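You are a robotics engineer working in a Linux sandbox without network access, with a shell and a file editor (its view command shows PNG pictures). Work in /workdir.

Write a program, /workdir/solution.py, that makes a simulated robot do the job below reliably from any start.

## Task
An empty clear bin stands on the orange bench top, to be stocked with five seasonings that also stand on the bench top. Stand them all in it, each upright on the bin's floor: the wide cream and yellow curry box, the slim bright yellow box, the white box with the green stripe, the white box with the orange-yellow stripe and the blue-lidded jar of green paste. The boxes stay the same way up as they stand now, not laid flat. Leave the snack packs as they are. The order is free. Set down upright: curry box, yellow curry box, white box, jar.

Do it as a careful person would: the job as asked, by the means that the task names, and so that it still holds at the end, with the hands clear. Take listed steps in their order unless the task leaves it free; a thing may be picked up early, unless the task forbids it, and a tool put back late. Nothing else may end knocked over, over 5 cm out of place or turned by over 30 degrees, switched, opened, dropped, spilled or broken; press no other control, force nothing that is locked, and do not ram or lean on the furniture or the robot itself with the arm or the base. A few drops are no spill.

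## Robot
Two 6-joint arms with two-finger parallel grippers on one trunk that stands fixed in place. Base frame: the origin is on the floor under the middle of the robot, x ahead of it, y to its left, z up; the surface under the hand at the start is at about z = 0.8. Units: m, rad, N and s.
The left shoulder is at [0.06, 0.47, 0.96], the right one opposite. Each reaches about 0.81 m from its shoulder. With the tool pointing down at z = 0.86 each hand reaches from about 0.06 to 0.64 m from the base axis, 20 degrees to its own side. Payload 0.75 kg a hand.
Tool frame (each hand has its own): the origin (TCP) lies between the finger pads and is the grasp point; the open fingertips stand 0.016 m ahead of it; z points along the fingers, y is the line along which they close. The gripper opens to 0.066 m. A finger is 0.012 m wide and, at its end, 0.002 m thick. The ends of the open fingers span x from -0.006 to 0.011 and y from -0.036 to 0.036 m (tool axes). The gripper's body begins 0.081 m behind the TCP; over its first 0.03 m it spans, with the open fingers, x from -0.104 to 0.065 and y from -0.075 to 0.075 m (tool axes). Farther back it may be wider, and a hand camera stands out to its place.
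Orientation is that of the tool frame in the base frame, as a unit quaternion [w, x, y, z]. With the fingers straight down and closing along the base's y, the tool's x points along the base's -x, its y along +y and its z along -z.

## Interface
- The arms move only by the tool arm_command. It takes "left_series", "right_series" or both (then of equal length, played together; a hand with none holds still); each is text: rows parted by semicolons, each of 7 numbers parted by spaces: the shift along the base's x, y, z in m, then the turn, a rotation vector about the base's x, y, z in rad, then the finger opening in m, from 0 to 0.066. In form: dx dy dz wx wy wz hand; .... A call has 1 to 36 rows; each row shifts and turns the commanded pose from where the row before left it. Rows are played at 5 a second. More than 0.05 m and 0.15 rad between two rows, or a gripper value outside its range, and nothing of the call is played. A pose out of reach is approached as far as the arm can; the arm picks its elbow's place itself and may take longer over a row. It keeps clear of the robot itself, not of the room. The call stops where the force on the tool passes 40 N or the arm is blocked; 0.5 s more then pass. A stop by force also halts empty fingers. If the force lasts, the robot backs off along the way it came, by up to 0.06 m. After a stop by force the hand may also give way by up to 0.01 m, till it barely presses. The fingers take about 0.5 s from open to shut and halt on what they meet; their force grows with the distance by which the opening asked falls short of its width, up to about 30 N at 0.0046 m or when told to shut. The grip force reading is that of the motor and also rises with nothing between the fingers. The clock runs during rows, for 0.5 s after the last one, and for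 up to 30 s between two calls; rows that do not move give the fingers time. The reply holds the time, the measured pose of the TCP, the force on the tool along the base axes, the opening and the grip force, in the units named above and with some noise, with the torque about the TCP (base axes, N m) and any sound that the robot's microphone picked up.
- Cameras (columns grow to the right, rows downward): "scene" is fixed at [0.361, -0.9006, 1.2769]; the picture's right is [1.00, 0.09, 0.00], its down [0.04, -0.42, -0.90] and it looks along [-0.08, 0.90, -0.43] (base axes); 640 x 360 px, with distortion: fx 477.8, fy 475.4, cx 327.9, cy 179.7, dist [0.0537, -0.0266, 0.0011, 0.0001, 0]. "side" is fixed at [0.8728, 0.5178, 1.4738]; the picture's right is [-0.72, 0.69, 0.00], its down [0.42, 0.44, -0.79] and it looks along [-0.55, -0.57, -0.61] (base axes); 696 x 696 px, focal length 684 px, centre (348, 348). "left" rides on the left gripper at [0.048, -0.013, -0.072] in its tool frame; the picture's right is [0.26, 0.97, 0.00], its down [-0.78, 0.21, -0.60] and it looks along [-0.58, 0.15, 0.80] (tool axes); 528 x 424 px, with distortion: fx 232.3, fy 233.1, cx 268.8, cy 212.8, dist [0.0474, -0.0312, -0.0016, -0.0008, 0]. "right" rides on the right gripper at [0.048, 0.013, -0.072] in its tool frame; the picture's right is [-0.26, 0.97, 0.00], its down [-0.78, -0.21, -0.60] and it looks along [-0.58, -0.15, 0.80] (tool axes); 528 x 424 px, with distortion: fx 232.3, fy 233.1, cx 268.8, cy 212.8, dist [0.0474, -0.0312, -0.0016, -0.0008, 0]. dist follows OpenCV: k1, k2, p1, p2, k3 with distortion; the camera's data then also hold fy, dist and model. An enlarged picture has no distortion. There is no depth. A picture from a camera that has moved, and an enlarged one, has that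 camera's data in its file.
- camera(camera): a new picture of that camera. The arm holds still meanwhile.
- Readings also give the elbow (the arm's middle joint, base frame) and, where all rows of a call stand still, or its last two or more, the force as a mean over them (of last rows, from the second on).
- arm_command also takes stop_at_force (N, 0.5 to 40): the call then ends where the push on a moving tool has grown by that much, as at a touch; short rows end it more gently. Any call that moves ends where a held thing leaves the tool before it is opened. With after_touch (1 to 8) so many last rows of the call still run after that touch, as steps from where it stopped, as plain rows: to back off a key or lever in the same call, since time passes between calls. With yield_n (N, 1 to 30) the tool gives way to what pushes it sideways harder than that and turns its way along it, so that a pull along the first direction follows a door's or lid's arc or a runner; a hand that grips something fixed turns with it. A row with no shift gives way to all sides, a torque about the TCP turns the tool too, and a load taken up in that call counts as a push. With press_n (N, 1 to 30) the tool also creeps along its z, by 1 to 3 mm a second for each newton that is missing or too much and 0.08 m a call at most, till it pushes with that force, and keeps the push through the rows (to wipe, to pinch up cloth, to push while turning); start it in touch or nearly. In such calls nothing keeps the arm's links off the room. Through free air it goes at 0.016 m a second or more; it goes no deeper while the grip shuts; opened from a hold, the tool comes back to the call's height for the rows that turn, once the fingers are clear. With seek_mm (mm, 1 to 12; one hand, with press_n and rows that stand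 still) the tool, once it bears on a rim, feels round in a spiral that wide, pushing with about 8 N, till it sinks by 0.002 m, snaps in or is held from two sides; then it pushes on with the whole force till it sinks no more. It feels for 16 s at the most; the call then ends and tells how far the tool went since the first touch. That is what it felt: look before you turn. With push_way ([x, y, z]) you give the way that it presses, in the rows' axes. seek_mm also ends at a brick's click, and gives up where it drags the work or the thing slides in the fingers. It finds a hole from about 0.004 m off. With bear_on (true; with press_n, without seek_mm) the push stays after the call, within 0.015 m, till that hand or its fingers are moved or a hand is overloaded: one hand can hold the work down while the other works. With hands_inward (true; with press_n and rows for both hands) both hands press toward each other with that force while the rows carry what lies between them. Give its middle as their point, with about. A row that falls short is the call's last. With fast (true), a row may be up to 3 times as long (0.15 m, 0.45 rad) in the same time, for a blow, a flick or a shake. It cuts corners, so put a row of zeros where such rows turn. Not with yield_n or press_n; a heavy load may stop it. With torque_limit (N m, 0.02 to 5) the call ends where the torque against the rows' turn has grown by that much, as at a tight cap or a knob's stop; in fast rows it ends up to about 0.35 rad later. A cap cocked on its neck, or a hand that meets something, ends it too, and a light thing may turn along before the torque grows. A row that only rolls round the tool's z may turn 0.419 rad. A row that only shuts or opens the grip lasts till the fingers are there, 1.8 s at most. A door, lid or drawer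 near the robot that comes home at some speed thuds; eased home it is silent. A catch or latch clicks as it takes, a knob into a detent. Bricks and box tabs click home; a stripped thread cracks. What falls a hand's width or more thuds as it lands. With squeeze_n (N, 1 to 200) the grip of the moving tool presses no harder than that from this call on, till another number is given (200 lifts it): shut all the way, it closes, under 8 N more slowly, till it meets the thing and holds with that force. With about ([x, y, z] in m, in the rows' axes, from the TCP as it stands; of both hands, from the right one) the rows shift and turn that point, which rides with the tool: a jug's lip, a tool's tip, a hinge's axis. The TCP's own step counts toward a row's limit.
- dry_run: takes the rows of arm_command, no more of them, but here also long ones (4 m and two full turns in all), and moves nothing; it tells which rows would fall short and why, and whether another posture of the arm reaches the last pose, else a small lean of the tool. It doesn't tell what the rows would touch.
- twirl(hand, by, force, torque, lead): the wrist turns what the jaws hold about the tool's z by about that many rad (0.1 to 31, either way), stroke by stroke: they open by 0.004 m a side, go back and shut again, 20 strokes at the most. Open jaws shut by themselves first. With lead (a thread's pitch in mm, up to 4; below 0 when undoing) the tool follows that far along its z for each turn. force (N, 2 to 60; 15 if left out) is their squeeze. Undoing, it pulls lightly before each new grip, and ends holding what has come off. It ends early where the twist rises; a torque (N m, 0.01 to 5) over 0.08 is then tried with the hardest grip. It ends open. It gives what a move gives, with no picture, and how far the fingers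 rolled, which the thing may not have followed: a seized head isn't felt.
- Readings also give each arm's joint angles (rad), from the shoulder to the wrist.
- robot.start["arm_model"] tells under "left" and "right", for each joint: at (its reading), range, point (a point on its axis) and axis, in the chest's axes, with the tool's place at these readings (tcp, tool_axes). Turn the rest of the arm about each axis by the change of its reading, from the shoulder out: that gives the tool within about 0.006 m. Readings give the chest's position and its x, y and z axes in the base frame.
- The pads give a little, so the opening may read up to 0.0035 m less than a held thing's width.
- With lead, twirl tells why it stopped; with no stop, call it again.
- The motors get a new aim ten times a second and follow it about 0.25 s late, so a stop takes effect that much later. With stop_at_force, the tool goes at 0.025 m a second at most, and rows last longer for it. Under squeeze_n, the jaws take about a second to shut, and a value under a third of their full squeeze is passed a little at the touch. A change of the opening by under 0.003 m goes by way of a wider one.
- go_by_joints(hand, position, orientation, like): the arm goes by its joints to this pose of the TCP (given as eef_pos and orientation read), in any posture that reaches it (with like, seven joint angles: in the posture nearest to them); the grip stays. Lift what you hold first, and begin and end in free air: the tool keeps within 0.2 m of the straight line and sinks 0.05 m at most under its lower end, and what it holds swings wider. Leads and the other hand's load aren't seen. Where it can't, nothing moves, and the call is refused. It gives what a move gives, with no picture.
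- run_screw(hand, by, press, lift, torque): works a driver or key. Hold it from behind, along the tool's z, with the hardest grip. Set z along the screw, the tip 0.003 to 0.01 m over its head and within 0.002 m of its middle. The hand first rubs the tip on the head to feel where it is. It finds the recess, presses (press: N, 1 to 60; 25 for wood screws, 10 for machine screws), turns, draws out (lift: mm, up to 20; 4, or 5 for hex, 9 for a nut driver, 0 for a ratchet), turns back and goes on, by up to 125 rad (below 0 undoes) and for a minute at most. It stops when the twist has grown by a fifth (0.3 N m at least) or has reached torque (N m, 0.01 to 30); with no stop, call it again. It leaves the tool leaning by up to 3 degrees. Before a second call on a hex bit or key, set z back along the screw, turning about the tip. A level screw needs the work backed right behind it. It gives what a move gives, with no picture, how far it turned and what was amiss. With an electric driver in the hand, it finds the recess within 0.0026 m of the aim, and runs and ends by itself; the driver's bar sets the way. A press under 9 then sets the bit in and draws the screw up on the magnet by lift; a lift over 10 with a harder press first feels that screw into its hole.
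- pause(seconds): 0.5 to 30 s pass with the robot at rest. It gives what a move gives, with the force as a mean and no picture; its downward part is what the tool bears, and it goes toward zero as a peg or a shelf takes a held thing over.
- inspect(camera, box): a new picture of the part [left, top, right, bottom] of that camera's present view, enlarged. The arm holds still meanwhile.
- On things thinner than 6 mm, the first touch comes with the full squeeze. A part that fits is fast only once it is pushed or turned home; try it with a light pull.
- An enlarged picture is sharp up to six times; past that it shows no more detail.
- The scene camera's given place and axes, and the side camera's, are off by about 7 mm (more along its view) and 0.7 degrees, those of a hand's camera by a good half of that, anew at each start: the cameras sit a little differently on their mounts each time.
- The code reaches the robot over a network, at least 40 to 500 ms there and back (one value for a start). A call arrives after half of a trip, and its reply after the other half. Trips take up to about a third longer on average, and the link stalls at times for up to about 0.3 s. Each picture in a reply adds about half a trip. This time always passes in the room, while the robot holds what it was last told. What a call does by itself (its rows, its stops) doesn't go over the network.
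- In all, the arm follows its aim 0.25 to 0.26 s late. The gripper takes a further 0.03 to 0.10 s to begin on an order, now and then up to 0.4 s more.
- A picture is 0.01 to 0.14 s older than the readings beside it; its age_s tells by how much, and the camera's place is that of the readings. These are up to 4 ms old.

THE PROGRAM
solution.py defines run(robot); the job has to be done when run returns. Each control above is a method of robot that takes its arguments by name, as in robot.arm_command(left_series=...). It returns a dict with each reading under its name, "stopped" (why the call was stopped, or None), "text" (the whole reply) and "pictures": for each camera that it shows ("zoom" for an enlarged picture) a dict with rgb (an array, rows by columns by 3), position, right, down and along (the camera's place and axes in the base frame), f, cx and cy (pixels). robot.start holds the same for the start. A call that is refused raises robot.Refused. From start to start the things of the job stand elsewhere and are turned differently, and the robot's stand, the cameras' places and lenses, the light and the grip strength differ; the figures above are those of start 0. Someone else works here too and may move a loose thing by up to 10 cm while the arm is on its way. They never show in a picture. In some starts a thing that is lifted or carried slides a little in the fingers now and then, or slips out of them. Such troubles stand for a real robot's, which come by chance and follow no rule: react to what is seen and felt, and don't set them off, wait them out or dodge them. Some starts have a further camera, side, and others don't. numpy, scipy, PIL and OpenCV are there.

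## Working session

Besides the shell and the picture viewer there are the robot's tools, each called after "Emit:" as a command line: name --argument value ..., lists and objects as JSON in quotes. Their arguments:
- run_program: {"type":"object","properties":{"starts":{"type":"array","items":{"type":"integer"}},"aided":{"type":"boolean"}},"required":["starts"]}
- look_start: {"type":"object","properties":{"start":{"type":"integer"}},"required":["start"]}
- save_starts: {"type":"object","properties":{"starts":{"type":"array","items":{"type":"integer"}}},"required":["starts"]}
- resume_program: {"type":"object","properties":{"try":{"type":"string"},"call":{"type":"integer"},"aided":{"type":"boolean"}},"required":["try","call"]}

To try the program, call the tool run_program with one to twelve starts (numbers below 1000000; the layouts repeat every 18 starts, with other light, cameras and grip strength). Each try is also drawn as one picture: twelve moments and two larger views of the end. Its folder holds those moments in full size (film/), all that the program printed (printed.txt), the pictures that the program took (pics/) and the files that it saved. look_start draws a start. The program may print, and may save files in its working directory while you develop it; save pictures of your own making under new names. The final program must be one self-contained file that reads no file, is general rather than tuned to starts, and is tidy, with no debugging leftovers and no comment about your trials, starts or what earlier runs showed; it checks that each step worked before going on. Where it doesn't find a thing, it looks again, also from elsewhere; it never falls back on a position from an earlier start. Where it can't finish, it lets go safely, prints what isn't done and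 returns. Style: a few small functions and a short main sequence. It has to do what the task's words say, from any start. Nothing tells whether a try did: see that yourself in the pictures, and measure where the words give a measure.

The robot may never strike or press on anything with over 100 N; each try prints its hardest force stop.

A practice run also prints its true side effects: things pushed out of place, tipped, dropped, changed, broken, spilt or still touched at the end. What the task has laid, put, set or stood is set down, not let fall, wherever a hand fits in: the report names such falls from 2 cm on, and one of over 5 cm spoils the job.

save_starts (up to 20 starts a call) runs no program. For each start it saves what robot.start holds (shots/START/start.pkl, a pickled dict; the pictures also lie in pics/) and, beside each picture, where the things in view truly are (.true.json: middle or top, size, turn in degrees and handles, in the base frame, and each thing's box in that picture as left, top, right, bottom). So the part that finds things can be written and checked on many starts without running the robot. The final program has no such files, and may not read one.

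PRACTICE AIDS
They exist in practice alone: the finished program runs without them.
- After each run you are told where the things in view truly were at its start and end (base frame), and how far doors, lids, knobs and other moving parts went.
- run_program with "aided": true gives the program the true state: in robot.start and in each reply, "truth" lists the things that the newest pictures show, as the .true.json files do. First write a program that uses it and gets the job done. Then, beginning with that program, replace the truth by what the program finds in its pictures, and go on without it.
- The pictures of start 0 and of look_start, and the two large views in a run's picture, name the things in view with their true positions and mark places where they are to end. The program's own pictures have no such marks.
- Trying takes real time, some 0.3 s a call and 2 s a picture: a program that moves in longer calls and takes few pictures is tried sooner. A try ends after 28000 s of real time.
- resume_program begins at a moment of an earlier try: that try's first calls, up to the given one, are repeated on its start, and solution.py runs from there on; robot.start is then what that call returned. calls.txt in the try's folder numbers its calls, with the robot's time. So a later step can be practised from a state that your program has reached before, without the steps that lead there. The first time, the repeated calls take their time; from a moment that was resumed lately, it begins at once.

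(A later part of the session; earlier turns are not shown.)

```bash
cd /workdir; ls; ls dev; cat dev/build.sh; cat dev/p3_job.py
```

```text
dev
pics
runs
shots
solution.py
start0
build.sh
c0.png
c1.png
c10.png
c4.png
calib.py
calib0.pkl
calib1.pkl
calib10.pkl
calib4.pkl
cover.py
errmodel.py
events.py
hands.png
inhand.py
kin.py
lay.py
m.png
m0.png
m18.png
m2.png
mock.py
mont.py
motion_part.py
moved.py
o0.txt
o1.txt
o10.txt
o4.txt
outl.py
p1_old.py
p1_see.py
p2_arm.py
p3_job.py
p4_dev.py
pics.py
points.py
ranges.py
replay.py
scenes0.png
scenes1.png
searchstat.py
searchstat2.py
show.py
sides.png
slides.py
stats.py
stats2.py
stats3.py
t1.py
t2.py
test_hand.py
test_moved.py
test_plan.py
test_see.py
tips.py
track.py
v0_24.png
v0_27.png
v0_4.png
v1_4.png
v1_6.png
v4_0.png
v4_23.png
v4_31.png
v4_4.png
v4_5.png
#!/bin/sh
cd /workdir
if [ "$1" = final ]; then cat dev/p1_see.py dev/p2_arm.py dev/p3_job.py | grep -v '^ *DBG(' > solution.py
else cat dev/p1_see.py dev/p2_arm.py dev/p3_job.py dev/p4_dev.py > solution.py; fi
python3 -c "import ast;ast.parse(open('solution.py').read())"; wc -l solution.py


# ---------------------------------------------------------------- the job

TRAVEL_HEIGHT = BENCH + 0.19
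SLIDE = 0.042                            # how far a thing may have slid down and still be held
SURVEY = ((0.32, 0.38), (0.53, 0.36), (0.48, 0.1), (0.3, 0.14))    # to look at; y to the hand's side


def park(hand):
    spot = np.array([0.22, 0.42 * hand.side, 1.18])
    if np.linalg.norm(hand.pose[0] - spot) > 0.04:
        hand.travel(spot, tool_rot(0, 0), TRAVEL_HEIGHT)


def make_way(world, hand):
    park(world.hands[hand is world.hands[0]])


def look_at(world, hand, target, distance, swing=0.0):
    """A picture of that spot from about that far, with the tool leaning no more than it has to."""
    leans = np.arange(0.1, 0.9, 0.05)
    rots = turn_z(hand.azimuth(target) + swing) * Rot.from_euler("y", (np.pi - leans)[:, None])
    spots = target - rots.apply([0.03 - 0.25 * distance, 0, distance])
    best = int((hand.strain(spots, rots) + 0.2 * leans).argmin())
    make_way(world, hand)
    hand.travel(spots[best], rots[best], TRAVEL_HEIGHT)
    return hand.look()


def survey(world):
    """Look over the bench with both hands, and measure where their cameras sit."""
    for hand in world.hands:
        views = [hand.look()] + [look_at(world, hand, np.array([x, y * hand.side, BENCH]), 0.4) for x, y in SURVEY]
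        shift = find_camera_shift(views)
        if shift is not None:
            hand.camera_shift = shift
        for view in views[1:]:
            world.observe(view)


def confirm(world, thing, hands):
    """Look at the thing from several sides till a picture shows it standing; else it is lost."""
    hands = sorted(hands, key=lambda hand: np.linalg.norm(thing.pos - hand.shoulder))
    hands = hands[:1] + [hand for hand in hands[1:] if np.linalg.norm(thing.pos - hand.shoulder) < 0.72]
    for hand, swing in itertools.product(hands, (0, 0.8, -0.8)):
        if thing in world.observe(look_at(world, hand, thing.pos, 0.25 + thing.size[1] / 2, swing)):
            return True
    thing.lose()
    return False


def look_over(world):
    """Confirm what may have moved; then look for what is lost, from more and more places."""
    for thing in world.standing():
        if not thing.seen_by:
            confirm(world, thing, world.hands)
    for swing, hand, (x, y) in itertools.product((0.6, -0.6, 0), world.hands, SURVEY):
        if all(thing.pos is not None or thing.sought for thing in world.goods + [world.bin]):
            return
        world.observe(look_at(world, hand, np.array([x, y * hand.side, BENCH]), 0.36, swing))
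    for thing in world.goods + [world.bin]:
        thing.sought = True


def take(world, move):
    """Come up to the thing, looking at it on the way, and grip it."""
    thing, hand, grip = move.thing, move.hand, move.grip
    others = [t for t in world.standing() if t not in (thing, world.bin)]
    turn = best_pick(world, thing, hand, grip, others)[1] - thing.yaw

    def short_of_grip(distance):
        pos, rot = grip_pose(thing, grip, thing.pos, thing.yaw + turn)
        return pos - rot.apply(distance * UP), rot

    def check():
        before = thing.pos, thing.yaw
        if (thing not in world.observe(hand.look()) or np.linalg.norm(thing.pos - before[0]) > 0.025
                or np.cos(thing.yaw - before[1]) < 0.96):
            raise Interrupted(f"the {thing.name} is not where it was")

    thing.tried.append(grip)
    make_way(world, hand)
    hand.opening = grip_opening(thing, grip)
    hand.travel(*short_of_grip(grip.depth + 0.11), TRAVEL_HEIGHT)
    check()
    hand.move(*short_of_grip((grip.depth + 0.03) / np.cos(grip.lean)), leg=0.04, tolerance=0.003)
    check()
    hand.move(*short_of_grip(0), leg=0.025, tolerance=0.002, pace=0.012)
    hand.set_opening(0)
    if abs(hand.gap - grip_width(thing, grip) + 0.002) > 0.006:
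        raise Interrupted(f"the fingers missed the {thing.name}")
    lean = -(hand.pose[1] * tool_rot(0, 0).inv()).as_euler("ZYX")[1]
    hand.held, hand.grip = thing, grip._replace(lean=lean)
    hand.way_back = Move(thing, hand, hand.grip, thing.pos, thing.yaw + turn, 0)
    hand.carry_along()


def set_down(world, move):
    """Carry the held thing over everything to its spot, stand it there and let go of it."""
    thing, hand = move.thing, move.hand
    pos, rot = grip_pose(thing, move.grip, move.spot, move.heading)
    height = pos[2] + max(other.size[2] for other in world.goods if other is not thing) + SLIDE
    hand.travel(np.r_[pos[:2], height], rot, height)
    if hand.lower(pos, rot) > SLIDE and move is not hand.way_back:
        raise Interrupted(f"the {thing.name} did not get down to the floor")
    hand.held, thing.fallen = None, False
    world.put(thing, *thing.pos[:2], thing.yaw)
    hand.set_opening(grip_opening(thing, move.grip), lift=0.01)       # the lift takes the push back
    withdraw(hand)
    for other in world.standing():
        if np.linalg.norm(other.pos - thing.pos) < 0.2:
            other.seen_by.clear()
    world.observe(hand.look())


def withdraw(hand):
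    """If the empty fingers are down among the things, lift them out and draw them back."""
    if hand.opening == 0:
        hand.set_opening(OPEN)
    pos, rot = hand.pose
    if pos[2] < TRAVEL_HEIGHT - 0.04:
        hand.move(pos + 0.045 * UP, rot, leg=0.025, tolerance=0.012, pace=0.015)
        hand.move(pos - rot.apply(0.14 * UP), rot)


def free(world, hand):
    """Stand what the hand still holds back where it was, and draw the hand back."""
    if hand.held:
        set_down(world, hand.way_back)
    withdraw(hand)


def stock_next(world):
    """Put one more thing into the bin; False once no more can be done."""
    for hand in world.hands:
        free(world, hand)
    look_over(world)
    if world.bin.pos is None:
        return False
    todo = [t for t in world.goods if t.pos is not None and not world.stocked(t) and len(t.tried) < 5]
    todo.sort(key=lambda thing: world.depth_in_bin(thing.pos) < 0)
    while todo and not (moves := plan(world, todo)):
        todo.pop(0)
    if not todo:
        return False
    hand = moves[0].hand
    if hand in world.bin.seen_by or confirm(world, world.bin, [hand]):
        take(world, moves[0])
        moves = plan(world, todo, [(hand, hand.grip, 0)])
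        set_down(world, moves[0] if moves else hand.way_back)
    return True


def finish(world, hand):
    free(world, hand)
    park(hand)


def attempt(step, world, *args):
    """Run a step. If it is interrupted, say why; the next one begins with a new look."""
    try:
        return step(world, *args)
    except Interrupted as reason:
        print("Step given up:", reason)
        DBG(*[hand.look() for hand in world.hands])
        world.doubt()
        return True


def run(robot):
    world = World(robot)
    attempt(survey, world)
    for _ in range(30):
        if not attempt(stock_next, world):
            break
    for hand in world.hands:
        attempt(finish, world, hand)
    left = [thing.name for thing in world.goods if not world.stocked(thing)]
    print("Not set down in the bin: " + ", ".join(left) if left else "All five stand in the bin.")
```

```bash
cd /workdir; cat dev/p2_arm.py
```

```text
# ---------------------------------------------------------------- the arms

UPPER_ARM, FOREARM, WRIST_TO_TCP = 0.306, 0.3, 0.2
REACH = 0.575                            # shoulder to wrist, with the elbow still a little bent
PRESS = 5                                # N, enough to seat a thing that hangs askew in the fingers


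class Interrupted(Exception):
    """A step could not be finished as it was planned."""


def tool_rot(heading, lean):
    """Fingers down, leaning ahead along the heading and closing across it."""
    return turn_z(heading) * Rot.from_euler("y", np.pi - lean)


class Hand:
    """One arm: its readings, the errors between them and its true pose, and its moves."""

    def __init__(self, robot, name, slot):
        self.robot, self.name, self.slot = robot, name, np.array(slot)
        self.errors, self.camera_shift = np.zeros(len(slot)), np.zeros(3)
        self.side = 1 if name == "left" else -1
        self.model = robot.start["arm_model"][name]
        self.held, self.grip, self.way_back = None, None, None
        self.opening, self.reach = OPEN, REACH
        self.read(robot.start)

    def read(self, reply):
        """Take in a reply. error_map gives the tool's turn and shift per unit of each error:
        six joint offsets, a shift of the base, and a turn and a shift of the tool."""
        self.read_pos = np.array(reply[self.name + "_eef_pos"])
        self.read_rot = Rot.from_quat(np.roll(reply[self.name + "_orientation"], -1))
        self.gap = reply[self.name + "_finger_gap"]
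        turns = np.subtract(reply[self.name + "_joint angles"], self.model["at"])
        rot, shift, axes, points = np.eye(3), np.zeros(3), [], []
        for axis, point, turn in zip(self.model["axis"], self.model["point"], turns):
            if any(axis):
                axes.append(rot @ axis)
                points.append(rot @ point + shift)
                step = Rot.from_rotvec(np.multiply(axis, turn)).as_matrix()
                rot, shift = rot @ step, shift + rot @ (point - step @ point)
        levers = rot @ self.model["tcp"] + shift - np.array(points)
        self.error_map = np.c_[np.r_[np.transpose(axes), np.cross(axes, levers).T], np.eye(6)[:, 3:],
                               np.kron(np.eye(2), self.read_rot.as_matrix())]
        if self.held:
            self.carry_along()

    def look(self):
        return View(self, self.robot.camera(camera=self.name)["pictures"][self.name])

    def carry_along(self):
        """Put the held thing where the grip has it."""
        (pos, rot), (offset, turn) = self.pose, grip_pose(self.held, self.grip, np.zeros(3), self.grip.turn)
        self.held.rot = rot * turn.inv()
        self.held.pos = pos - self.held.rot.apply(offset)

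    @property
    def pose(self):
        error = self.error_map @ self.errors
        return self.read_pos + error[3:], Rot.from_rotvec(error[:3]) * self.read_rot

    @property
    def shoulder(self):
        return self.robot.start["chest position"] + self.errors[6:9] + self.model["point"][1]

    def azimuth(self, pos):
        return np.arctan2((pos - self.shoulder)[..., 1], (pos - self.shoulder)[..., 0])

    def stretch(self, pos, rot):
        return np.linalg.norm(pos - rot.apply(WRIST_TO_TCP * UP) - self.shoulder, axis=-1)

    def strain(self, pos, rot):
        """A cost for tool poses near the limits of the arm, or so far that it has to lean the tool."""
        wrist = pos - rot.apply(WRIST_TO_TCP * UP)
        stretch = self.stretch(pos, rot)
        bend = (stretch ** 2 + FOREARM ** 2 - UPPER_ARM ** 2) / (2 * stretch * FOREARM)
        dip = np.arccos(np.minimum(bend, 1)) - np.arcsin((wrist - self.shoulder)[..., 2] / stretch)
        forearm = Rot.from_euler("ZY", np.stack([self.azimuth(wrist), dip], -1))
        twist, pitch, roll = (forearm.inv() * rot * Rot.from_euler("y", -np.pi / 2)).as_euler("XYX").T
        excess = [0.85 * ramp(stretch, 0.55, REACH), (0.28 - stretch) / 0.09, (0.7 - pitch) / 0.35,
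                  (pitch - 1.8) / 0.25, (abs(twist) - 1.0) / 0.8, (abs(roll) - 1.6) / 1.2]
        return (np.maximum(excess, 0) ** 3).sum(0) + np.maximum(stretch - REACH, 0) / 0.014

    def within_reach(self, pos, rot):
        """The pose, leaned away from the shoulder as far as it takes, about a held thing's foot."""
        hang = UP * (self.held.size[2] - self.grip.depth if self.held else 0)
        axis = turn_z(self.azimuth(pos)).apply([0, -1, 0])
        leans = Rot.from_rotvec(np.outer(np.arange(0, 0.8, 0.01), axis))
        spots, rots = pos - hang + leans.apply(hang), leans * rot
        best = int(np.maximum(self.stretch(spots, rots), self.reach).argmin())
        return spots[best], rots[best]

    def between(self, start, end, shares):
        """Poses along a straight line, with the heading going the way that the wrist can roll."""
        angles = []
        for pos, rot in (start, end):
            euler = (rot * tool_rot(0, 0).inv()).as_euler("ZYX")
            euler[0] -= 2 * np.pi * np.round((euler[0] - self.azimuth(pos)) / (2 * np.pi))
            angles.append(euler)
        return [(start[0] + share * (end[0] - start[0]),
                 Rot.from_euler("ZYX", angles[0] + share * (angles[1] - angles[0])) * tool_rot(0, 0))
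                for share in shares]

    def play(self, rows, **options):
        """Play the rows; False if they were stopped."""
        text = ";".join(" ".join(f"{value:.5f}" for value in (*row, self.opening)) for row in rows)
        reply = self.robot.arm_command(**{self.name + "_series": text}, **options)
        self.read(reply)
        if self.held and self.gap < grip_width(self.held, self.grip) - 0.012:
            thing, self.held = self.held, None
            thing.fallen = True
            raise Interrupted(f"the {thing.name} slipped out")
        if reply["stopped"]:
            self.reach = max(self.reach - 0.005, 0.55)      # a stretched arm's friction reads as force
            if np.sum(rows, axis=0)[2] < -0.008:
                raise Interrupted("the hand was stopped on its way down")
        return not reply["stopped"]

    def set_opening(self, opening, lift=0.0):
        self.opening = opening
        self.play(np.tile([0, 0, lift / 3, 0, 0, 0], (3, 1)))

    def rows_to(self, pos, rot, pace=0.03):
        """Rows that shift and turn the command by what the true pose lacks of this one."""
        now_pos, now_rot = self.pose
        shift, turn = pos - now_pos, (rot * now_rot.inv()).as_rotvec()
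        count = 1 + int(max(np.linalg.norm(shift) / pace, np.linalg.norm(turn) / (4 * pace)))
        return [np.r_[shift, turn] / count] * count

    def move(self, pos, rot, leg=0.1, tolerance=0.006, pace=0.03):
        """Go there leg by leg, making up after each for what the soft joints lag or sag."""
        start = self.pose
        turn = sum((b[1] * a[1].inv()).magnitude() for a, b in
                   itertools.pairwise(self.between(start, (pos, rot), (0, 0.5, 1))))
        count = 1 + int(max(np.linalg.norm(pos - start[0]) / leg, turn / 0.8))
        for way in self.between(start, (pos, rot), np.arange(1, count + 1) / count):
            pos, rot = self.within_reach(*way)
            self.play(self.rows_to(pos, rot, pace))
        for _ in range(6):
            now_pos, now_rot = self.pose
            if max(np.linalg.norm(pos - now_pos), 0.1 * (rot * now_rot.inv()).magnitude()) < tolerance:
                break
            self.play(self.rows_to(pos, rot, pace))

    def lower(self, pos, rot):
        """Creep straight down toward pos till the held thing bears; how far above pos that is."""
        for _ in range(14):
            height = self.pose[0][2]
            aim_pos, aim_rot = self.within_reach(np.r_[pos[:2], max(height - 0.025, pos[2])], rot)
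            rows = self.rows_to(np.r_[aim_pos[:2], height], aim_rot, pace=0.003)[:24]
            rows += [np.zeros(6)] * (14 - len(rows))
            if self.play(rows, press_n=PRESS, push_way=[0, 0, -1]) and height - self.pose[0][2] < 0.0025:
                break
        return self.pose[0][2] - pos[2]

    def rise(self, height):
        pos, rot = self.pose
        if pos[2] < height - 0.005:
            self.move(np.r_[pos[:2], height], rot, leg=0.05, tolerance=0.012)

    def travel(self, pos, rot, height):
        """Go there without passing under that height on the way."""
        self.rise(height)
        high = not self.held and min(pos[2], self.pose[0][2]) > height + 0.06
        self.move(np.r_[pos[:2], max(pos[2], height)], rot, *((0.4, 0.03) if high else (0.14, 0.008)))
        if pos[2] < height:
            self.move(pos, rot, leg=0.04)


# ---------------------------------------------------------------- planning

Grip = namedtuple("Grip", "lean depth back turn")     # TCP under the top and behind the middle
Move = namedtuple("Move", "thing hand grip spot heading cost")
Options = namedtuple("Options", "moves costs spots yaws points")


def grips_of(thing):
    leans = np.radians([0, 10, 20, 30, 40, 50])
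    if thing.kind == "jar":
        return [Grip(lean, 0.0075, 0, 0) for lean in leans]
    if thing.size[0] < OPEN:
        return [Grip(*grip) for grip in itertools.product(leans, (0.038, 0.026, 0.014), [0], (0, np.pi / 2))]
    return [Grip(*grip) for grip in itertools.product(leans[:4], (0.036, 0.028, 0.02, 0.012), (0, 0.01, 0.02), [0])]


def grip_width(thing, grip):
    return 2 * LID_RADIUS if thing.kind == "jar" else thing.size[0 if grip.turn else 1]


def grip_opening(thing, grip):
    return min(OPEN, grip_width(thing, grip) + 0.024)


def grip_pose(thing, grip, foot, heading):
    """The tool's pose when it holds the thing standing on that foot point."""
    offset = turn_z(heading).apply([-grip.back, 0, thing.size[2] - grip.depth])
    return foot + offset, tool_rot(heading, grip.lean)


def gripper_points(opening):
    """Points on the outside of the fingers, their rail and the two cameras, in the tool's frame."""
    points = []
    for z, half_width, thickness in ((0.016, 0.008, 0.003), (0, 0.012, 0.011), (-0.016, 0.017, 0.019),
                                     (-0.034, 0.022, 0.028), (-0.055, 0.028, 0.034)):
        points += itertools.product(0.002 + np.array([-1, 0, 1]) * half_width,
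                                    np.array([-1, 1]) * (opening / 2 + thickness), [z])
    points += itertools.product((-0.034, 0, 0.034), np.linspace(-0.075, 0.075, 7), [-0.081])
    points += itertools.product((-0.104, -0.08, -0.056), (-0.024, 0, 0.024), [-0.085])
    points += itertools.product([0.05], (-0.024, 0, 0.024), [-0.068])
    points += itertools.product([0.066], (-0.024, 0, 0.024), [-0.08])
    return np.array(points)


def foot_points(thing):
    if thing.kind == "jar":
        return np.vstack([circle(thing.size[0] / 2, 12), np.zeros(3)])
    grid = itertools.product(np.linspace(-0.5, 0.5, 2 + int(thing.size[0] / 0.025)), (-0.5, 0.5), [0])
    return np.array(list(grid)) * thing.size


def distance_to(points, thing, foot, yaw):
    """From points to the thing standing there; below zero inside it."""
    local = (points - foot) @ turn_z(yaw).as_matrix()
    if thing.kind == "jar":
        aside = np.hypot(local[..., 0], local[..., 1]) - thing.size[0] / 2
    else:
        aside = corner_distance(abs(local[..., 0]) - thing.size[0] / 2, abs(local[..., 1]) - thing.size[1] / 2)
    return corner_distance(aside, local[..., 2] - thing.size[2])


def corner_distance(a, b):
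    return np.where((a > 0) & (b > 0), np.hypot(a, b), np.maximum(a, b))


def crowding(clearance):
    """A cost for passing close to something."""
    return np.maximum((0.023 - clearance) / 0.015, 0) ** 3


def clearance(world, points, inside, others):
    """The least distance from each set of points to the bin's walls and the other things."""
    aside = world.depth_in_bin(points) * (1 if inside else -1) - 0.003
    distances = [corner_distance(aside, points[..., 2] - BENCH - BIN_SIZE[2])]
    distances += [distance_to(points, other, other.pos, other.yaw) for other in others]
    return np.min(distances, axis=(0, -1))


def reach_cost(hand, thing, pos, rot):
    """The strain at a grip pose, and a cost for having to lean the thing to lift it over the rim."""
    lifted = pos + (BIN_SIZE[2] + 0.03) * UP
    return hand.strain(pos, rot) + np.maximum((hand.stretch(lifted, rot) - REACH) / 0.055, 0) ** 2


def best_pick(world, thing, hand, grip, others):
    """The cost and the heading of the best way to take the thing with this grip."""
    count = 12 if thing.kind == "jar" else 2
    headings = thing.yaw + grip.turn + np.arange(count) * 2 * np.pi / count
    pos, rot = grip_pose(thing, grip, thing.pos, headings)
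    points = pos[:, None] + gripper_points(grip_opening(thing, grip)) @ rot.inv().as_matrix()
    room = clearance(world, points, world.depth_in_bin(thing.pos) > 0, others)
    costs = reach_cost(hand, thing, pos, rot) + 0.5 * crowding(room) + 9 * (room < 0)
    costs += 0.02 * (1 - np.cos(headings - hand.azimuth(pos))) + ramp(points[..., 0].max(1), 0.72, 0.8)
    return costs.min(), headings[costs.argmin()]


def placed_points(thing, grip, heading):
    """Points of the gripper and of the thing that it sets down, from that thing's foot."""
    pos, rot = grip_pose(thing, grip, np.zeros(3), heading)
    return np.vstack([pos + rot.apply(gripper_points(grip_opening(thing, grip))),
                      turn_z(heading - grip.turn).apply(foot_points(thing))])


def moves_for(world, thing, others, picks, limit):
    """For each spot and heading in the bin, the cheapest of the picks that can put the thing there."""
    grid = itertools.product(np.arange(-7, 8) * 0.012, np.arange(-8, 9) * 0.0125, [FLOOR - BENCH])
    spots = world.bin.pos + world.bin.rot.apply(list(grid))
    inside = [other for other in others if world.depth_in_bin(other.pos) > -0.12]
    moves, count = [], 8 if thing.kind == "jar" else 4
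    for heading in world.bin.yaw + np.arange(count) * 2 * np.pi / count:
        best, limits = {}, np.full(len(spots), limit + picks[0][2] if picks else 0)
        for hand, grip, pick_cost in picks:
            costs = pick_cost + reach_cost(hand, thing, *grip_pose(thing, grip, spots, heading))
            useful = np.flatnonzero(costs < limits)
            points = spots[useful, None] + placed_points(thing, grip, heading)
            room = clearance(world, points, True, inside)
            for i, cost in zip(useful, costs[useful] + crowding(room) + 9 * (room < 0.002)):
                if cost < limits[i]:
                    best[i], limits[i] = Move(thing, hand, grip, spots[i], heading, cost), cost
        moves += best.values()
    return moves


def picks_for(world, thing, others):
    picks = []
    for hand, grip in itertools.product(world.hands, grips_of(thing)):
        cost, _ = best_pick(world, thing, hand, grip, others)
        cost += 0.3 * grip.lean ** 2 + 1200 * grip.back ** 2 + 0.03 * grip.turn
        cost += 0 if thing.kind == "jar" else 900 * (0.04 - grip.depth) ** 2       # room for it to slide
        cost += 0.25 * sum((old.lean, old.turn) == (grip.lean, grip.turn) for old in thing.tried)
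        if cost < 6:
            picks.append((hand, grip, cost))
    return sorted(picks, key=lambda pick: pick[2])


def options_for(world, thing, others, picks):
    picks = picks or picks_for(world, thing, others)
    moves = moves_for(world, thing, others, picks, 2.5) or moves_for(world, thing, others, picks, 5.0)
    points = functools.cache(functools.partial(placed_points, thing))
    return Options(moves, np.array([m.cost for m in moves]), np.array([m.spot for m in moves]),
                   np.array([m.heading - m.grip.turn for m in moves]),
                   np.array([m.spot + points(m.grip, m.heading) for m in moves]))


def plan(world, todo, picks=None):
    """Moves that put these things into the bin in this order, so that each leaves the rest room."""
    levels = []
    for i, thing in enumerate(todo):
        others = [t for t in world.standing() if t not in todo[:i + 1] and t is not world.bin]
        options = options_for(world, thing, others, None if i else picks)
        if options.moves:
            levels.append(options)
        elif i == 0:
            return None

    @functools.cache
    def clash(level, other, index):
        """What each option of a level costs in room, beside that option of another."""
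        rows = {level: slice(None), other: [index]}
        (early, i), (late, j) = ((levels[k], rows[k]) for k in sorted(rows))
        room = distance_to(late.points[j], early.moves[0].thing, early.spots[i, None], early.yaws[i])
        return crowding(room.min(1))

    best, best_total, random = None, np.inf, np.random.default_rng(0)
    for _ in range(150):
        chosen = {}
        for scatter, (level, options) in itertools.product((12, 0, 0), list(enumerate(levels))):
            costs = options.costs + sum(clash(level, *pair) for pair in chosen.items() if pair[0] != level)
            chosen[level] = int((costs + scatter * options.spots @ random.normal(size=3)).argmin())
        total = sum(levels[k].costs[i] + sum(clash(k, other, chosen[other])[i] for other in range(k))
                    for k, i in chosen.items())
        if total < best_total:
            best, best_total = [levels[k].moves[i] for k, i in chosen.items()], total
    return best
```

```bash
cd /workdir; cat dev/p1_see.py
```

```text
"""Stand five seasonings upright in the clear bin.

The hand cameras find the things by fitting their known shapes to edges in the pictures. The same
fits measure how far each arm truly is from its readings, and every move is corrected by that.
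The things go in one at a time, the low boxes first, each to a spot that leaves the others room.
"""
import copy
import functools
import itertools
from collections import namedtuple

import cv2
import numpy as np
from scipy.spatial.transform import Rotation as Rot

BENCH = 0.8                              # height of the bench top
WORK_AREA = ((0.14, 0.72), (-0.62, 0.60))
BIN_SIZE = (0.238, 0.275, 0.1)           # between the middles of the walls, and up to the rim
FLOOR = BENCH + 0.004                    # height of the bin's floor
LID_RADIUS, LID_HEIGHT = 0.0255, 0.015
GOODS = {                                # length, thickness, height; blue/green ratio of the top
    "curry box": ((0.125, 0.027, 0.072), (0.44, 0.74)),
    "first white box": ((0.105, 0.030, 0.070), (0.78, 1.15)),
    "second white box": ((0.105, 0.030, 0.070), (0.78, 1.15)),
    "slim yellow box": ((0.045, 0.030, 0.115), (0.0, 0.48)),
    "jar": ((0.062, 0.062, 0.122), (1.25, 9.0)),
}
OPEN = 0.066
UP = np.array([0.0, 0.0, 1.0])

# Spreads of what is estimated, each as turns (rad) and then shifts (m).
ARM_SPREAD = [0.02] * 3 + [0.05] * 3 + [0.005] * 3 + [0.008] * 3 + [0.001] * 3
PICTURE_SPREAD = [0.003] * 3 + [0.001] * 3
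FOUND_SPREAD = [0.004, 0.004, 0.15, 0.04, 0.04, 0.001]
CREEP_SPREAD = [0.0, 0.0, 0.02, 0.0007, 0.0007, 0.0]
WIDE_FIT, SHORT_FIT = (8, 6, 4, 3, 2, 2), (8, 5, 3, 2)     # pixels searched in each round of a fit


def turn_z(angle):
    return Rot.from_rotvec(np.multiply.outer(angle, UP))


def ramp(value, low, high):
    return np.clip((value - low) / (high - low), 0, 1)


def circle(radius, count):
    return turn_z(np.arange(count) * 2 * np.pi / count).apply([radius, 0, 0])


# ---------------------------------------------------------------- shapes

def prism_edges(corners, low, high, step, uprights=True):
    """Points on a prism's edges, as rows of: point, tangent, normals of the two faces there."""
    rows = []
    ways = np.roll(corners, -1, axis=0) - corners
    normals = np.cross(ways, UP) / np.linalg.norm(ways, axis=1, keepdims=True)
    for i, (corner, way) in enumerate(zip(corners, ways)):
        edges = [(corner + high * UP, way, UP), (corner + low * UP, way, -UP)]
        if uprights:
            edges.append((corner + low * UP, (high - low) * UP, normals[i - 1]))
        for start, along, other in edges:
            length = np.linalg.norm(along)
            count = max(1, round(length / step))
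            rows += [[start + along * (k + 0.5) / count, along / length, normals[i], other]
                     for k in range(count)]
    return np.array(rows)


class Thing:
    """A thing of the job. Its origin is the middle of its foot; pos is None while it is lost."""

    def __init__(self, name, size, tint, slot):
        self.name, self.size, self.tint = name, np.array(size), tint
        self.kind = name.split()[-1]         # box, jar or bin
        self.slot = np.arange(slot, slot + 6)
        self.pos, self.rot = None, Rot.identity()
        self.seen_by = set()                 # the hands that have seen it since it may have moved
        self.tried = []                      # the grips with which it was approached
        self.fallen = False                  # slipped from a hand, and not set down since
        self.sought = False                  # looked for from everywhere since it was lost
        if self.kind == "jar":
            self.edges = prism_edges(circle(LID_RADIUS, 28), size[2] - LID_HEIGHT, size[2], 0.01, False)
        else:
            corners = np.array([[1, -1, 0], [1, 1, 0], [-1, 1, 0], [-1, -1, 0]]) * self.size / 2
            foot, step = (FLOOR - BENCH, 0.014) if self.kind == "bin" else (0, 0.007)
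            self.edges = prism_edges(corners, foot, size[2], step)
        self.on_rim = self.edges[:, 3, 2] > 0.5
        rim = self.edges[self.on_rim][::2]
        self.top = np.vstack([rim[:, 0] - 0.005 * rim[:, 2], [size[2] * UP]])

    @property
    def yaw(self):
        return self.rot.as_euler("ZYX")[0]

    def lose(self):
        self.pos, self.sought = None, False

    def on_outline(self, eye):
        """Which edge points lie on the outline, for eyes given in the thing's own frame."""
        sight = eye[..., None, :] - self.edges[:, 0]
        first, second = ((sight * self.edges[:, k]).sum(-1) > 0 for k in (2, 3))
        return (first != second) | (self.kind == "bin")

    def entry(self, eye, points):
        """At what share of the way from the eye to each point that line meets the thing, if at all."""
        axes = self.rot.as_matrix()
        faces = np.array([[-0.5, -0.5, 0], [0.5, 0.5, 1]]) * self.size + [[-0.002], [0.002]]
        shares = (faces[:, None] - (eye - self.pos) @ axes) / ((points - eye) @ axes + 1e-12)
        enter, leave = shares.min(0).max(-1), shares.max(0).min(-1)
        return np.where(np.maximum(enter, 0) < leave, enter, np.inf)


# ---------------------------------------------------------------- pictures

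# Edge points in sight, their pixels per metre, and the distance to and contrast of the edge found.
Match = namedtuple("Match", "points gains offsets contrast in_sight support backed")
# Shares: of the rim in sight, of that on edges, of the top in its colour, of the outline on the bench.
Evidence = namedtuple("Evidence", "in_sight support colour backed")


class View:
    """One picture of a hand's camera, with colour ratios that do not depend on shade."""

    def __init__(self, hand, picture):
        self.hand, self.error_map = hand, hand.error_map
        self.read_pos, self.read_rot = hand.read_pos, hand.read_rot
        axes = Rot.from_matrix(np.array([picture[k] for k in ("right", "down", "along")]).T)
        self.mount_rot = self.read_rot.inv() * axes
        self.mount_pos = self.read_rot.inv().apply(picture["position"] - self.read_pos)
        self.focal = np.array([picture["f"], picture.get("fy", picture["f"])])
        self.centre = np.array([picture["cx"], picture["cy"]])
        self.aim(np.zeros(6))
        lens = np.vstack([np.c_[np.diag(self.focal), self.centre], UP])
        rgb = cv2.undistort(picture["rgb"], lens, np.array(picture.get("dist", np.zeros(5)), float))
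        self.rgb = rgb = cv2.GaussianBlur(rgb.astype(np.float32), (0, 0), 0.7) + 5
        self.red, green, blue = cv2.split(rgb)
        self.pale = np.clip(green / self.red, 0.35, 1.05)      # about 0.45 on the orange bench
        self.ground = cv2.morphologyEx(self.pale, cv2.MORPH_OPEN, np.ones((9, 9)))
        self.blue, self.tint = 2 * blue / rgb.sum(2), blue / green
        self.orange = ramp(self.pale, 0.8, 0.7) * ramp(self.red, 70, 90)
        self.light = rgb.max(2) / np.average(self.red + 1, weights=self.orange + 1e-6)
        self.clear = 1 - cv2.dilate(np.float32(self.light < 0.36), np.ones((5, 5)))    # not a finger
        self.likenesses, self.others = {}, []

    def aim(self, slack):
        """Place the camera by the arm's known errors and a further error of this picture alone."""
        error = self.error_map @ self.hand.errors + slack
        self.tool_pos = self.read_pos + error[3:]
        self.tool_rot = Rot.from_rotvec(error[:3]) * self.read_rot
        self.eye = self.tool_pos + self.tool_rot.apply(self.mount_pos + self.hand.camera_shift)
        self.axes = (self.tool_rot * self.mount_rot).as_matrix()

    def project(self, points):
        local = (points - self.eye) @ self.axes
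        return local[..., :2] / np.maximum(local[..., 2:], 0.005) * self.focal + self.centre

    def at(self, image, points):
        return sample(image, self.project(points))

    def likeness(self, thing):
        """How well each pixel has the colour of the thing's top, or of the bin's thin edges."""
        if thing.tint not in self.likenesses:
            if thing.kind == "bin":
                lines = ramp(self.pale - self.ground, 0.04, 0.14) * ramp(self.ground, 0.85, 0.7)
                like = cv2.GaussianBlur(cv2.dilate(lines * self.clear, np.ones((5, 5))), (0, 0), 2.5)
            else:
                low, high = thing.tint
                like = ramp(self.pale, 0.72, 0.86) * ramp(self.light, 0.45, 0.6)
                like *= ramp(self.tint, low - 0.06, low + 0.02) * ramp(self.tint, high + 0.06, high - 0.02)
            self.likenesses[thing.tint] = np.float32(like)
        return self.likenesses[thing.tint]

    def outline_image(self, thing):
        """An image in which the thing is brighter than what lies behind it."""
        return self.blue if thing.kind == "jar" else self.pale

    def unhidden(self, thing, points, beyond):
        """Which lines of sight to these points meet no other thing, up to that share of their length."""
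        entries = [other.entry(self.eye, points) for other in self.others if other.name != thing.name]
        return np.min(entries + [np.full(len(points), np.inf)], axis=0) > beyond

    def across_edges(self, points, tangents, outward):
        """The picture's outward direction across each edge, and its pixels per metre of shift."""
        pixels = self.project(points)
        slopes = np.stack([(self.project(points + 1e-4 * e) - pixels) / 1e-4 for e in np.eye(3)], 1)
        along, outward = (np.einsum("ni,nij->nj", way, slopes) for way in (tangents, outward))
        across = along[:, ::-1] * [1, -1] / (np.linalg.norm(along, axis=1, keepdims=True) + 1e-9)
        across *= np.where((across * outward).sum(1, keepdims=True) < 0, -1, 1)
        return across, np.einsum("nij,nj->ni", slopes, across)

    def edge_contrast(self, thing, lines, rim):
        """Along lines of half pixels, less six at each end: how much each looks like the thing's edge.
        The rim of a box's top shows against anything, the rest of its outline against the bench."""
        profile = sample(self.outline_image(thing), lines)
        if thing.kind == "bin":
            return 1.5 * (profile[:, 6:-6] - np.maximum(profile[:, :-12], profile[:, 12:]))
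        if thing.kind == "box":
            top = thing.pos + thing.rot.apply(thing.top)
            weights = self.at(self.likeness(thing), top) * self.unhidden(thing, top, 1) + 1e-6
            colour = np.average(self.at(self.rgb, top), 0, weights) + 1
            unlike = np.linalg.norm(sample(self.rgb, lines[rim]) - colour, axis=-1)
            profile[rim] = -unlike / np.linalg.norm(colour)
        return profile[:, 3:-9] - profile[:, 9:-3]

    def match_edges(self, thing, span):
        """Look for the thing's edges in the picture, up to span pixels from where they are expected."""
        box = thing.kind == "box"
        outline = thing.on_outline(thing.rot.inv().apply(self.eye - thing.pos))
        shown = outline | thing.on_rim & box
        edges, rim, outline = thing.edges[shown] @ thing.rot.as_matrix().T, thing.on_rim[shown], outline[shown]
        points = thing.pos + edges[:, 0]
        across, gains = self.across_edges(points, edges[:, 1], edges[:, 2] + edges[:, 3] * outline[:, None])
        steps = np.arange(-span - 3, span + 3.1, 0.5)
        lines = self.project(points)[:, None] + steps[:, None] * across[:, None]
        clear = sample(self.clear, lines[:, 6:-6]) > 0.9
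        offsets, contrast = find_peaks(self.edge_contrast(thing, lines, rim) * clear, steps[6:-6])
        seen, alone = clear[:, 2 * span] & self.unhidden(thing, points, 1), self.unhidden(thing, points, 9)
        on_bench = sample(self.orange, lines[:, -1]) > 0.5
        if thing.kind == "bin":
            seen &= alone & (self.at(self.ground, points) < 0.8)
        elif box:
            seen &= rim & outline & alone | (rim | on_bench & alone) & (contrast > 0.09)
        good = abs(offsets) < np.maximum(0.001 * np.linalg.norm(gains, axis=1), 1.5)
        good &= contrast > (0.06 if thing.kind == "bin" else 0.09)
        judged = rim | (not box)
        support = good[seen & judged].sum() / max((seen & judged).sum(), 8)
        return Match(points[seen], gains[seen], offsets[seen], contrast[seen], seen[judged].mean(), support,
                     (on_bench | ~alone)[outline].mean() if box else 1.0)

    def evidence(self, thing):
        match, colour = self.match_edges(thing, 3), 1.0
        if thing.kind != "bin":
            top = thing.pos + thing.rot.apply(thing.top)
            clear = self.at(self.clear, top) * self.unhidden(thing, top, 1)
            colour = self.at(self.likeness(thing), top) @ clear / max(clear.sum(), 3)
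        return Evidence(match.in_sight, match.support, colour, match.backed)

    def likely_spots(self, thing):
        """Spots on the bench that are worth rating; near the thing's last place, if it has one."""
        step = 0.012 if thing.kind == "bin" else 0.005
        spots = np.stack(np.meshgrid(*(np.arange(*r, step) for r in WORK_AREA), BENCH), -1).reshape(-1, 3)
        keep = np.linalg.norm(spots - self.eye, axis=1) < 0.003 * self.focal[0]
        if thing.pos is not None:
            keep &= np.linalg.norm(spots - thing.pos, axis=1) < 0.14
        if thing.kind == "bin":
            keep &= (abs(spots[:, 1]) < 0.35) & (abs(spots[:, 0] - 0.42) < 0.22)
        else:
            keep &= self.at(cv2.blur(self.likeness(thing), (3, 3)), spots + thing.size[2] * UP) > 0.6
            keep &= self.at(self.orange, spots[:, None] + circle(0.045, 12)).mean(1) > 0.2
        return spots[keep]

    def rate(self, thing, spots, rot):
        """A rough score of the thing standing at each of the spots."""
        some = slice(None, None, 3 if thing.kind == "jar" else 2)
        edges, like = thing.edges[some], self.likeness(thing)
        points = spots[:, None] + rot.apply(edges[:, 0])
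        if thing.kind == "bin":
            return self.at(like, points).mean(1) * 2
        outline = thing.on_outline(rot.inv().apply(self.eye - spots))[:, some]
        margin, image = 0.004 * rot.apply(edges[:, 2] + edges[:, 3]), self.outline_image(thing)
        step = ramp(self.at(image, points - margin) - self.at(image, points + margin), 0.03, 0.25)
        step *= self.at(self.clear, points + margin)
        top = self.at(like, spots[:, None] + rot.apply(thing.top)).mean(1)
        return top * (step * outline).sum(1) / outline.sum(1)

    def guesses(self, thing, count):
        """The best few upright poses for the thing, as rows of x, y and yaw."""
        spots, found = self.likely_spots(thing), []
        if not len(spots):
            return found
        yaws = np.linspace(0, np.pi, {"bin": 45, "box": 24, "jar": 1}[thing.kind], endpoint=False)
        scores = np.array([self.rate(thing, spots, turn_z(yaw)) for yaw in yaws])
        while len(found) < count and scores.max() > 0.2:
            turn, spot = np.unravel_index(scores.argmax(), scores.shape)
            found.append([*spots[spot, :2], yaws[turn]])
            scores[np.ix_(abs(np.sin(yaws - yaws[turn])) < 0.4,
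                          np.linalg.norm(spots - spots[spot], axis=1) < 0.025)] = 0
        return found


def sample(image, pixels):
    grid = pixels.reshape(len(pixels), -1, 2).astype(np.float32)
    return cv2.remap(image, grid, None, cv2.INTER_LINEAR).reshape(pixels.shape[:-1] + image.shape[2:])


def find_peaks(rows, steps):
    """The place and the height of each row's peak, with those near the middle preferred."""
    peak = steps[(rows * np.exp(-0.5 * (steps / steps[-1]) ** 2)).argmax(1)]
    near = np.maximum(rows, 0) ** 4 * (abs(steps - peak[:, None]) <= 1.5)
    return near @ steps / (near.sum(1) + 1e-12), near.max(1) ** 0.25


def find_camera_shift(views):
    """How far the camera sits off its mount, from where the open fingertips show; zero if unclear."""
    red = np.max([view.red for view in views], axis=0)
    view, between_tips, rays = views[0], np.array([0.007, 0, 0.014]), []
    for side in (-1, 1):
        tip = view.tool_pos + view.tool_rot.apply(between_tips + [0, side * 0.0335, 0])
        corner = view.project(tip).astype(int) - 35
        patch = cv2.resize(red[corner[1]:, corner[0]:][:70, :70], None, fx=4, fy=4)
        dark = patch < 0.7 * np.percentile(patch, 3) + 0.3 * np.percentile(patch, 90)
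        _, labels, stats, _ = cv2.connectedComponentsWithStats(dark.astype(np.uint8))
        if len(stats) < 2:
            return np.zeros(3)
        pixels = np.argwhere(labels == 1 + stats[1:, cv2.CC_STAT_AREA].argmax())[:, ::-1]
        reach = pixels @ [-side, -1]
        pixel = corner + (pixels[reach >= reach.max() - 2].mean(0) + 0.5) / 4 - 0.5
        rays.append(view.mount_rot.apply([*(pixel - view.centre) / view.focal, 1]))
    depths, misfit = np.linalg.lstsq(np.c_[-rays[0], rays[1]], [0, 0.067, 0], rcond=None)[:2]
    shift = between_tips - view.mount_pos - depths @ rays / 2
    return shift if np.linalg.norm(shift) < 0.014 and misfit[0] < 0.003 ** 2 else np.zeros(3)


# ---------------------------------------------------------------- what is known

class World:
    """The poses of the things and the errors of both arms, with their joint covariance."""

    def __init__(self, robot):
        self.robot = robot
        self.hands = [Hand(robot, "left", range(6, 21)), Hand(robot, "right", range(21, 36))]
        self.bin = Thing("bin", BIN_SIZE, None, 36)
        self.goods = [Thing(name, *GOODS[name], 42 + 6 * i) for i, name in enumerate(GOODS)]
        self.things = self.goods + [self.bin]
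        self.cov = np.diag(np.square(PICTURE_SPREAD + 2 * ARM_SPREAD + 6 * FOUND_SPREAD))

    def standing(self):
        held = [hand.held for hand in self.hands]
        return [thing for thing in self.things if thing.pos is not None and thing not in held]

    def stocked(self, thing):
        """Whether the thing was set down in the bin, and stands there as far as is known."""
        return thing in self.standing() and not thing.fallen and self.depth_in_bin(thing.pos) > 0

    def depth_in_bin(self, points):
        """How far inside the bin's walls the points lie, seen from above."""
        if self.bin.pos is None:
            return -1.0
        local = (points - self.bin.pos) @ self.bin.rot.as_matrix()
        return (self.bin.size[:2] / 2 - abs(local[..., :2])).min(-1)

    def reset(self, slot, spread):
        self.cov[slot] = self.cov[:, slot] = 0
        self.cov[slot, slot] = np.square(spread)

    def put(self, thing, x, y, yaw):
        """Begin anew with the thing standing about there."""
        inside = thing.kind != "bin" and self.depth_in_bin(np.array([x, y, BENCH])) > 0
        thing.pos, thing.rot = np.array([x, y, FLOOR if inside else BENCH]), turn_z(yaw)
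        self.reset(thing.slot, FOUND_SPREAD)

    def doubt(self):
        """After a mishap: trust the arms' errors less, and ask for a new look at everything."""
        for hand in self.hands:
            self.cov[hand.slot, hand.slot] += 0.05 * np.square(ARM_SPREAD)
        for thing in self.standing():
            thing.seen_by.clear()
            if not self.stocked(thing):
                self.put(thing, *thing.pos[:2], thing.yaw)

    def sensitivity(self, view, thing, points, gains):
        """How points of the thing shift in the picture with each of the estimated errors."""
        rows = np.zeros((len(points), len(self.cov)))
        rows[:, :6] = -np.c_[np.cross(points - view.tool_pos, gains), gains]
        rows[:, view.hand.slot] = rows[:, :6] @ view.error_map
        rows[:, thing.slot] = np.c_[np.cross(points - thing.pos, gains), gains]
        return rows

    def vagueness(self, view, thing):
        """How far the thing may well stand from where this camera expects it."""
        rows = self.sensitivity(view, thing, np.tile(thing.pos, (2, 1)), np.eye(3)[:2])
        return np.sqrt(np.trace(rows @ self.cov @ rows.T))

    def refine(self, view, things, span, state):
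        """One robust least-squares round: the changes that put the things' edges on the picture's."""
        matches = [view.match_edges(thing, span) for thing in things]
        rows = np.vstack([self.sensitivity(view, t, m.points, m.gains) for t, m in zip(things, matches)])
        wanted = np.concatenate([match.offsets for match in matches]) + rows @ state
        weights = ramp(np.concatenate([match.contrast for match in matches]), 0.06, 0.2)
        for tolerance in span * np.array([1, 0.6, 0.4, 0.4]):
            trust = weights / (1 + ((wanted - rows @ state) / tolerance) ** 2) ** 2
            cov = np.linalg.solve(np.eye(len(state)) + self.cov @ (rows.T * trust) @ rows, self.cov)
            state = cov @ (rows.T @ (trust * wanted))
        return state, (cov + cov.T) / 2

    def fit(self, view, things, spans, keep=True, bin_shift=(0, 0)):
        """Move the camera and these things till they match the picture; with keep, all else follows."""
        self.reset(np.arange(6), PICTURE_SPREAD)
        hand, errors, state = view.hand, view.hand.errors, np.zeros(len(self.cov))
        poses = {thing: (thing.pos, thing.rot) for thing in things + self.standing()}

        def apply(changed):
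            hand.errors = errors + state[hand.slot]
            view.aim(state[:6])
            for thing in changed:
                thing.pos = poses[thing][0] + state[thing.slot[3:]]
                thing.rot = Rot.from_rotvec(state[thing.slot[:3]]) * poses[thing][1]

        state[self.bin.slot[3:5]] = bin_shift
        apply(things)
        for span in spans:
            state, cov = self.refine(view, things, span, state)
            apply(things)
        hand.errors = errors
        if keep:
            self.cov = cov
            for other in self.hands:
                other.errors = other.errors + state[other.slot]
            apply(poses)

    def try_out(self, view, thing, spans):
        """The evidence for the thing after a fit of its own that changes nothing."""
        trial = copy.copy(thing)
        self.fit(view, [trial], spans, keep=False)
        evidence = view.evidence(trial)
        view.aim(np.zeros(6))
        return evidence

    def track(self, view):
        """The things that show where they are expected, and those that should but do not."""
        seen, doubted = [], []
        for thing in self.standing():
            self.cov[thing.slot, thing.slot] += np.square(CREEP_SPREAD)
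            in_sight, support, colour, _ = self.try_out(view, thing, SHORT_FIT)
            DBG(thing.name,'track',view.hand.name,1,round(in_sight,2),round(support,2),round(colour,2),round(self.vagueness(view, thing)*1e3,1))
            if thing.kind == "bin" and self.vagueness(view, thing) > 0.012:
                doubted.append(thing)            # its parallel edges could be mixed up
            elif in_sight > 0.35 and support > (0.7 if thing.kind == "bin" else 0.6) and colour > 0.7:
                seen.append(thing)
            elif in_sight > 0.35 and np.linalg.norm(thing.pos - view.eye) < 0.002 * view.focal[0]:
                doubted.append(thing)
        return seen, doubted

    def search(self, view, thing):
        """The rough pose at which the picture clearly shows the thing, apart from the others; or None."""
        least_sight, best_score = (0.5, 0.34) if thing.kind == "bin" else (0.7, 0.68)
        taken = [(other.pos, 0.03 + self.vagueness(view, other)) for other in view.others]
        best, cov = None, self.cov
        for guess in view.guesses(thing, 5):
            trial, self.cov = copy.copy(thing), cov.copy()
            self.put(trial, *guess)
            if thing.kind == "bin" or all(np.linalg.norm(trial.pos - pos) > room for pos, room in taken):
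                in_sight, support, colour, backed = self.try_out(view, trial, WIDE_FIT)
                DBG(thing.name,np.round(guess,3),1,1,round(in_sight,2),round(support,2),round(colour,2),round(backed,2))
                score = support ** 2 * in_sight ** 0.5
                if in_sight > least_sight and colour > 0.9 and backed > 0.65 and score > best_score:
                    best, best_score = guess, score
        self.cov = cov
        return best

    def observe(self, view):
        """Update everything from one picture, and return the things that it shows."""
        view.others, bin_shift = [thing for thing in self.goods if thing.pos is not None], (0, 0)
        seen, doubted = self.track(view)
        view.others = [thing for thing in view.others if thing not in doubted]
        for thing in doubted + [thing for thing in self.things if thing.pos is None]:
            guess = self.search(view, thing)
            if guess is None:
                continue
            if (thing.kind == "bin" and thing in doubted
                    and np.hypot(*guess[:2] - thing.pos[:2]) < 3 * self.vagueness(view, thing)):
                bin_shift = guess[:2] - thing.pos[:2]        # it has not moved: the arm is off
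            else:
                self.put(thing, *guess)
            seen.append(thing)
            if thing.kind != "bin":
                view.others.append(thing)
        if seen:
            self.fit(view, seen, WIDE_FIT, bin_shift=bin_shift)
        for thing in seen:
            thing.seen_by.add(view.hand)
        self.drop_doubles()
        return [thing for thing in seen if thing.pos is not None]

    def drop_doubles(self):
        """Where two things seem to stand in one place, one of them has yet to be found."""
        for pair in itertools.combinations(self.goods, 2):
            if set(pair) <= set(self.standing()) and np.linalg.norm(pair[0].pos - pair[1].pos) < 0.025:
                min(pair, key=self.stocked).lose()
```

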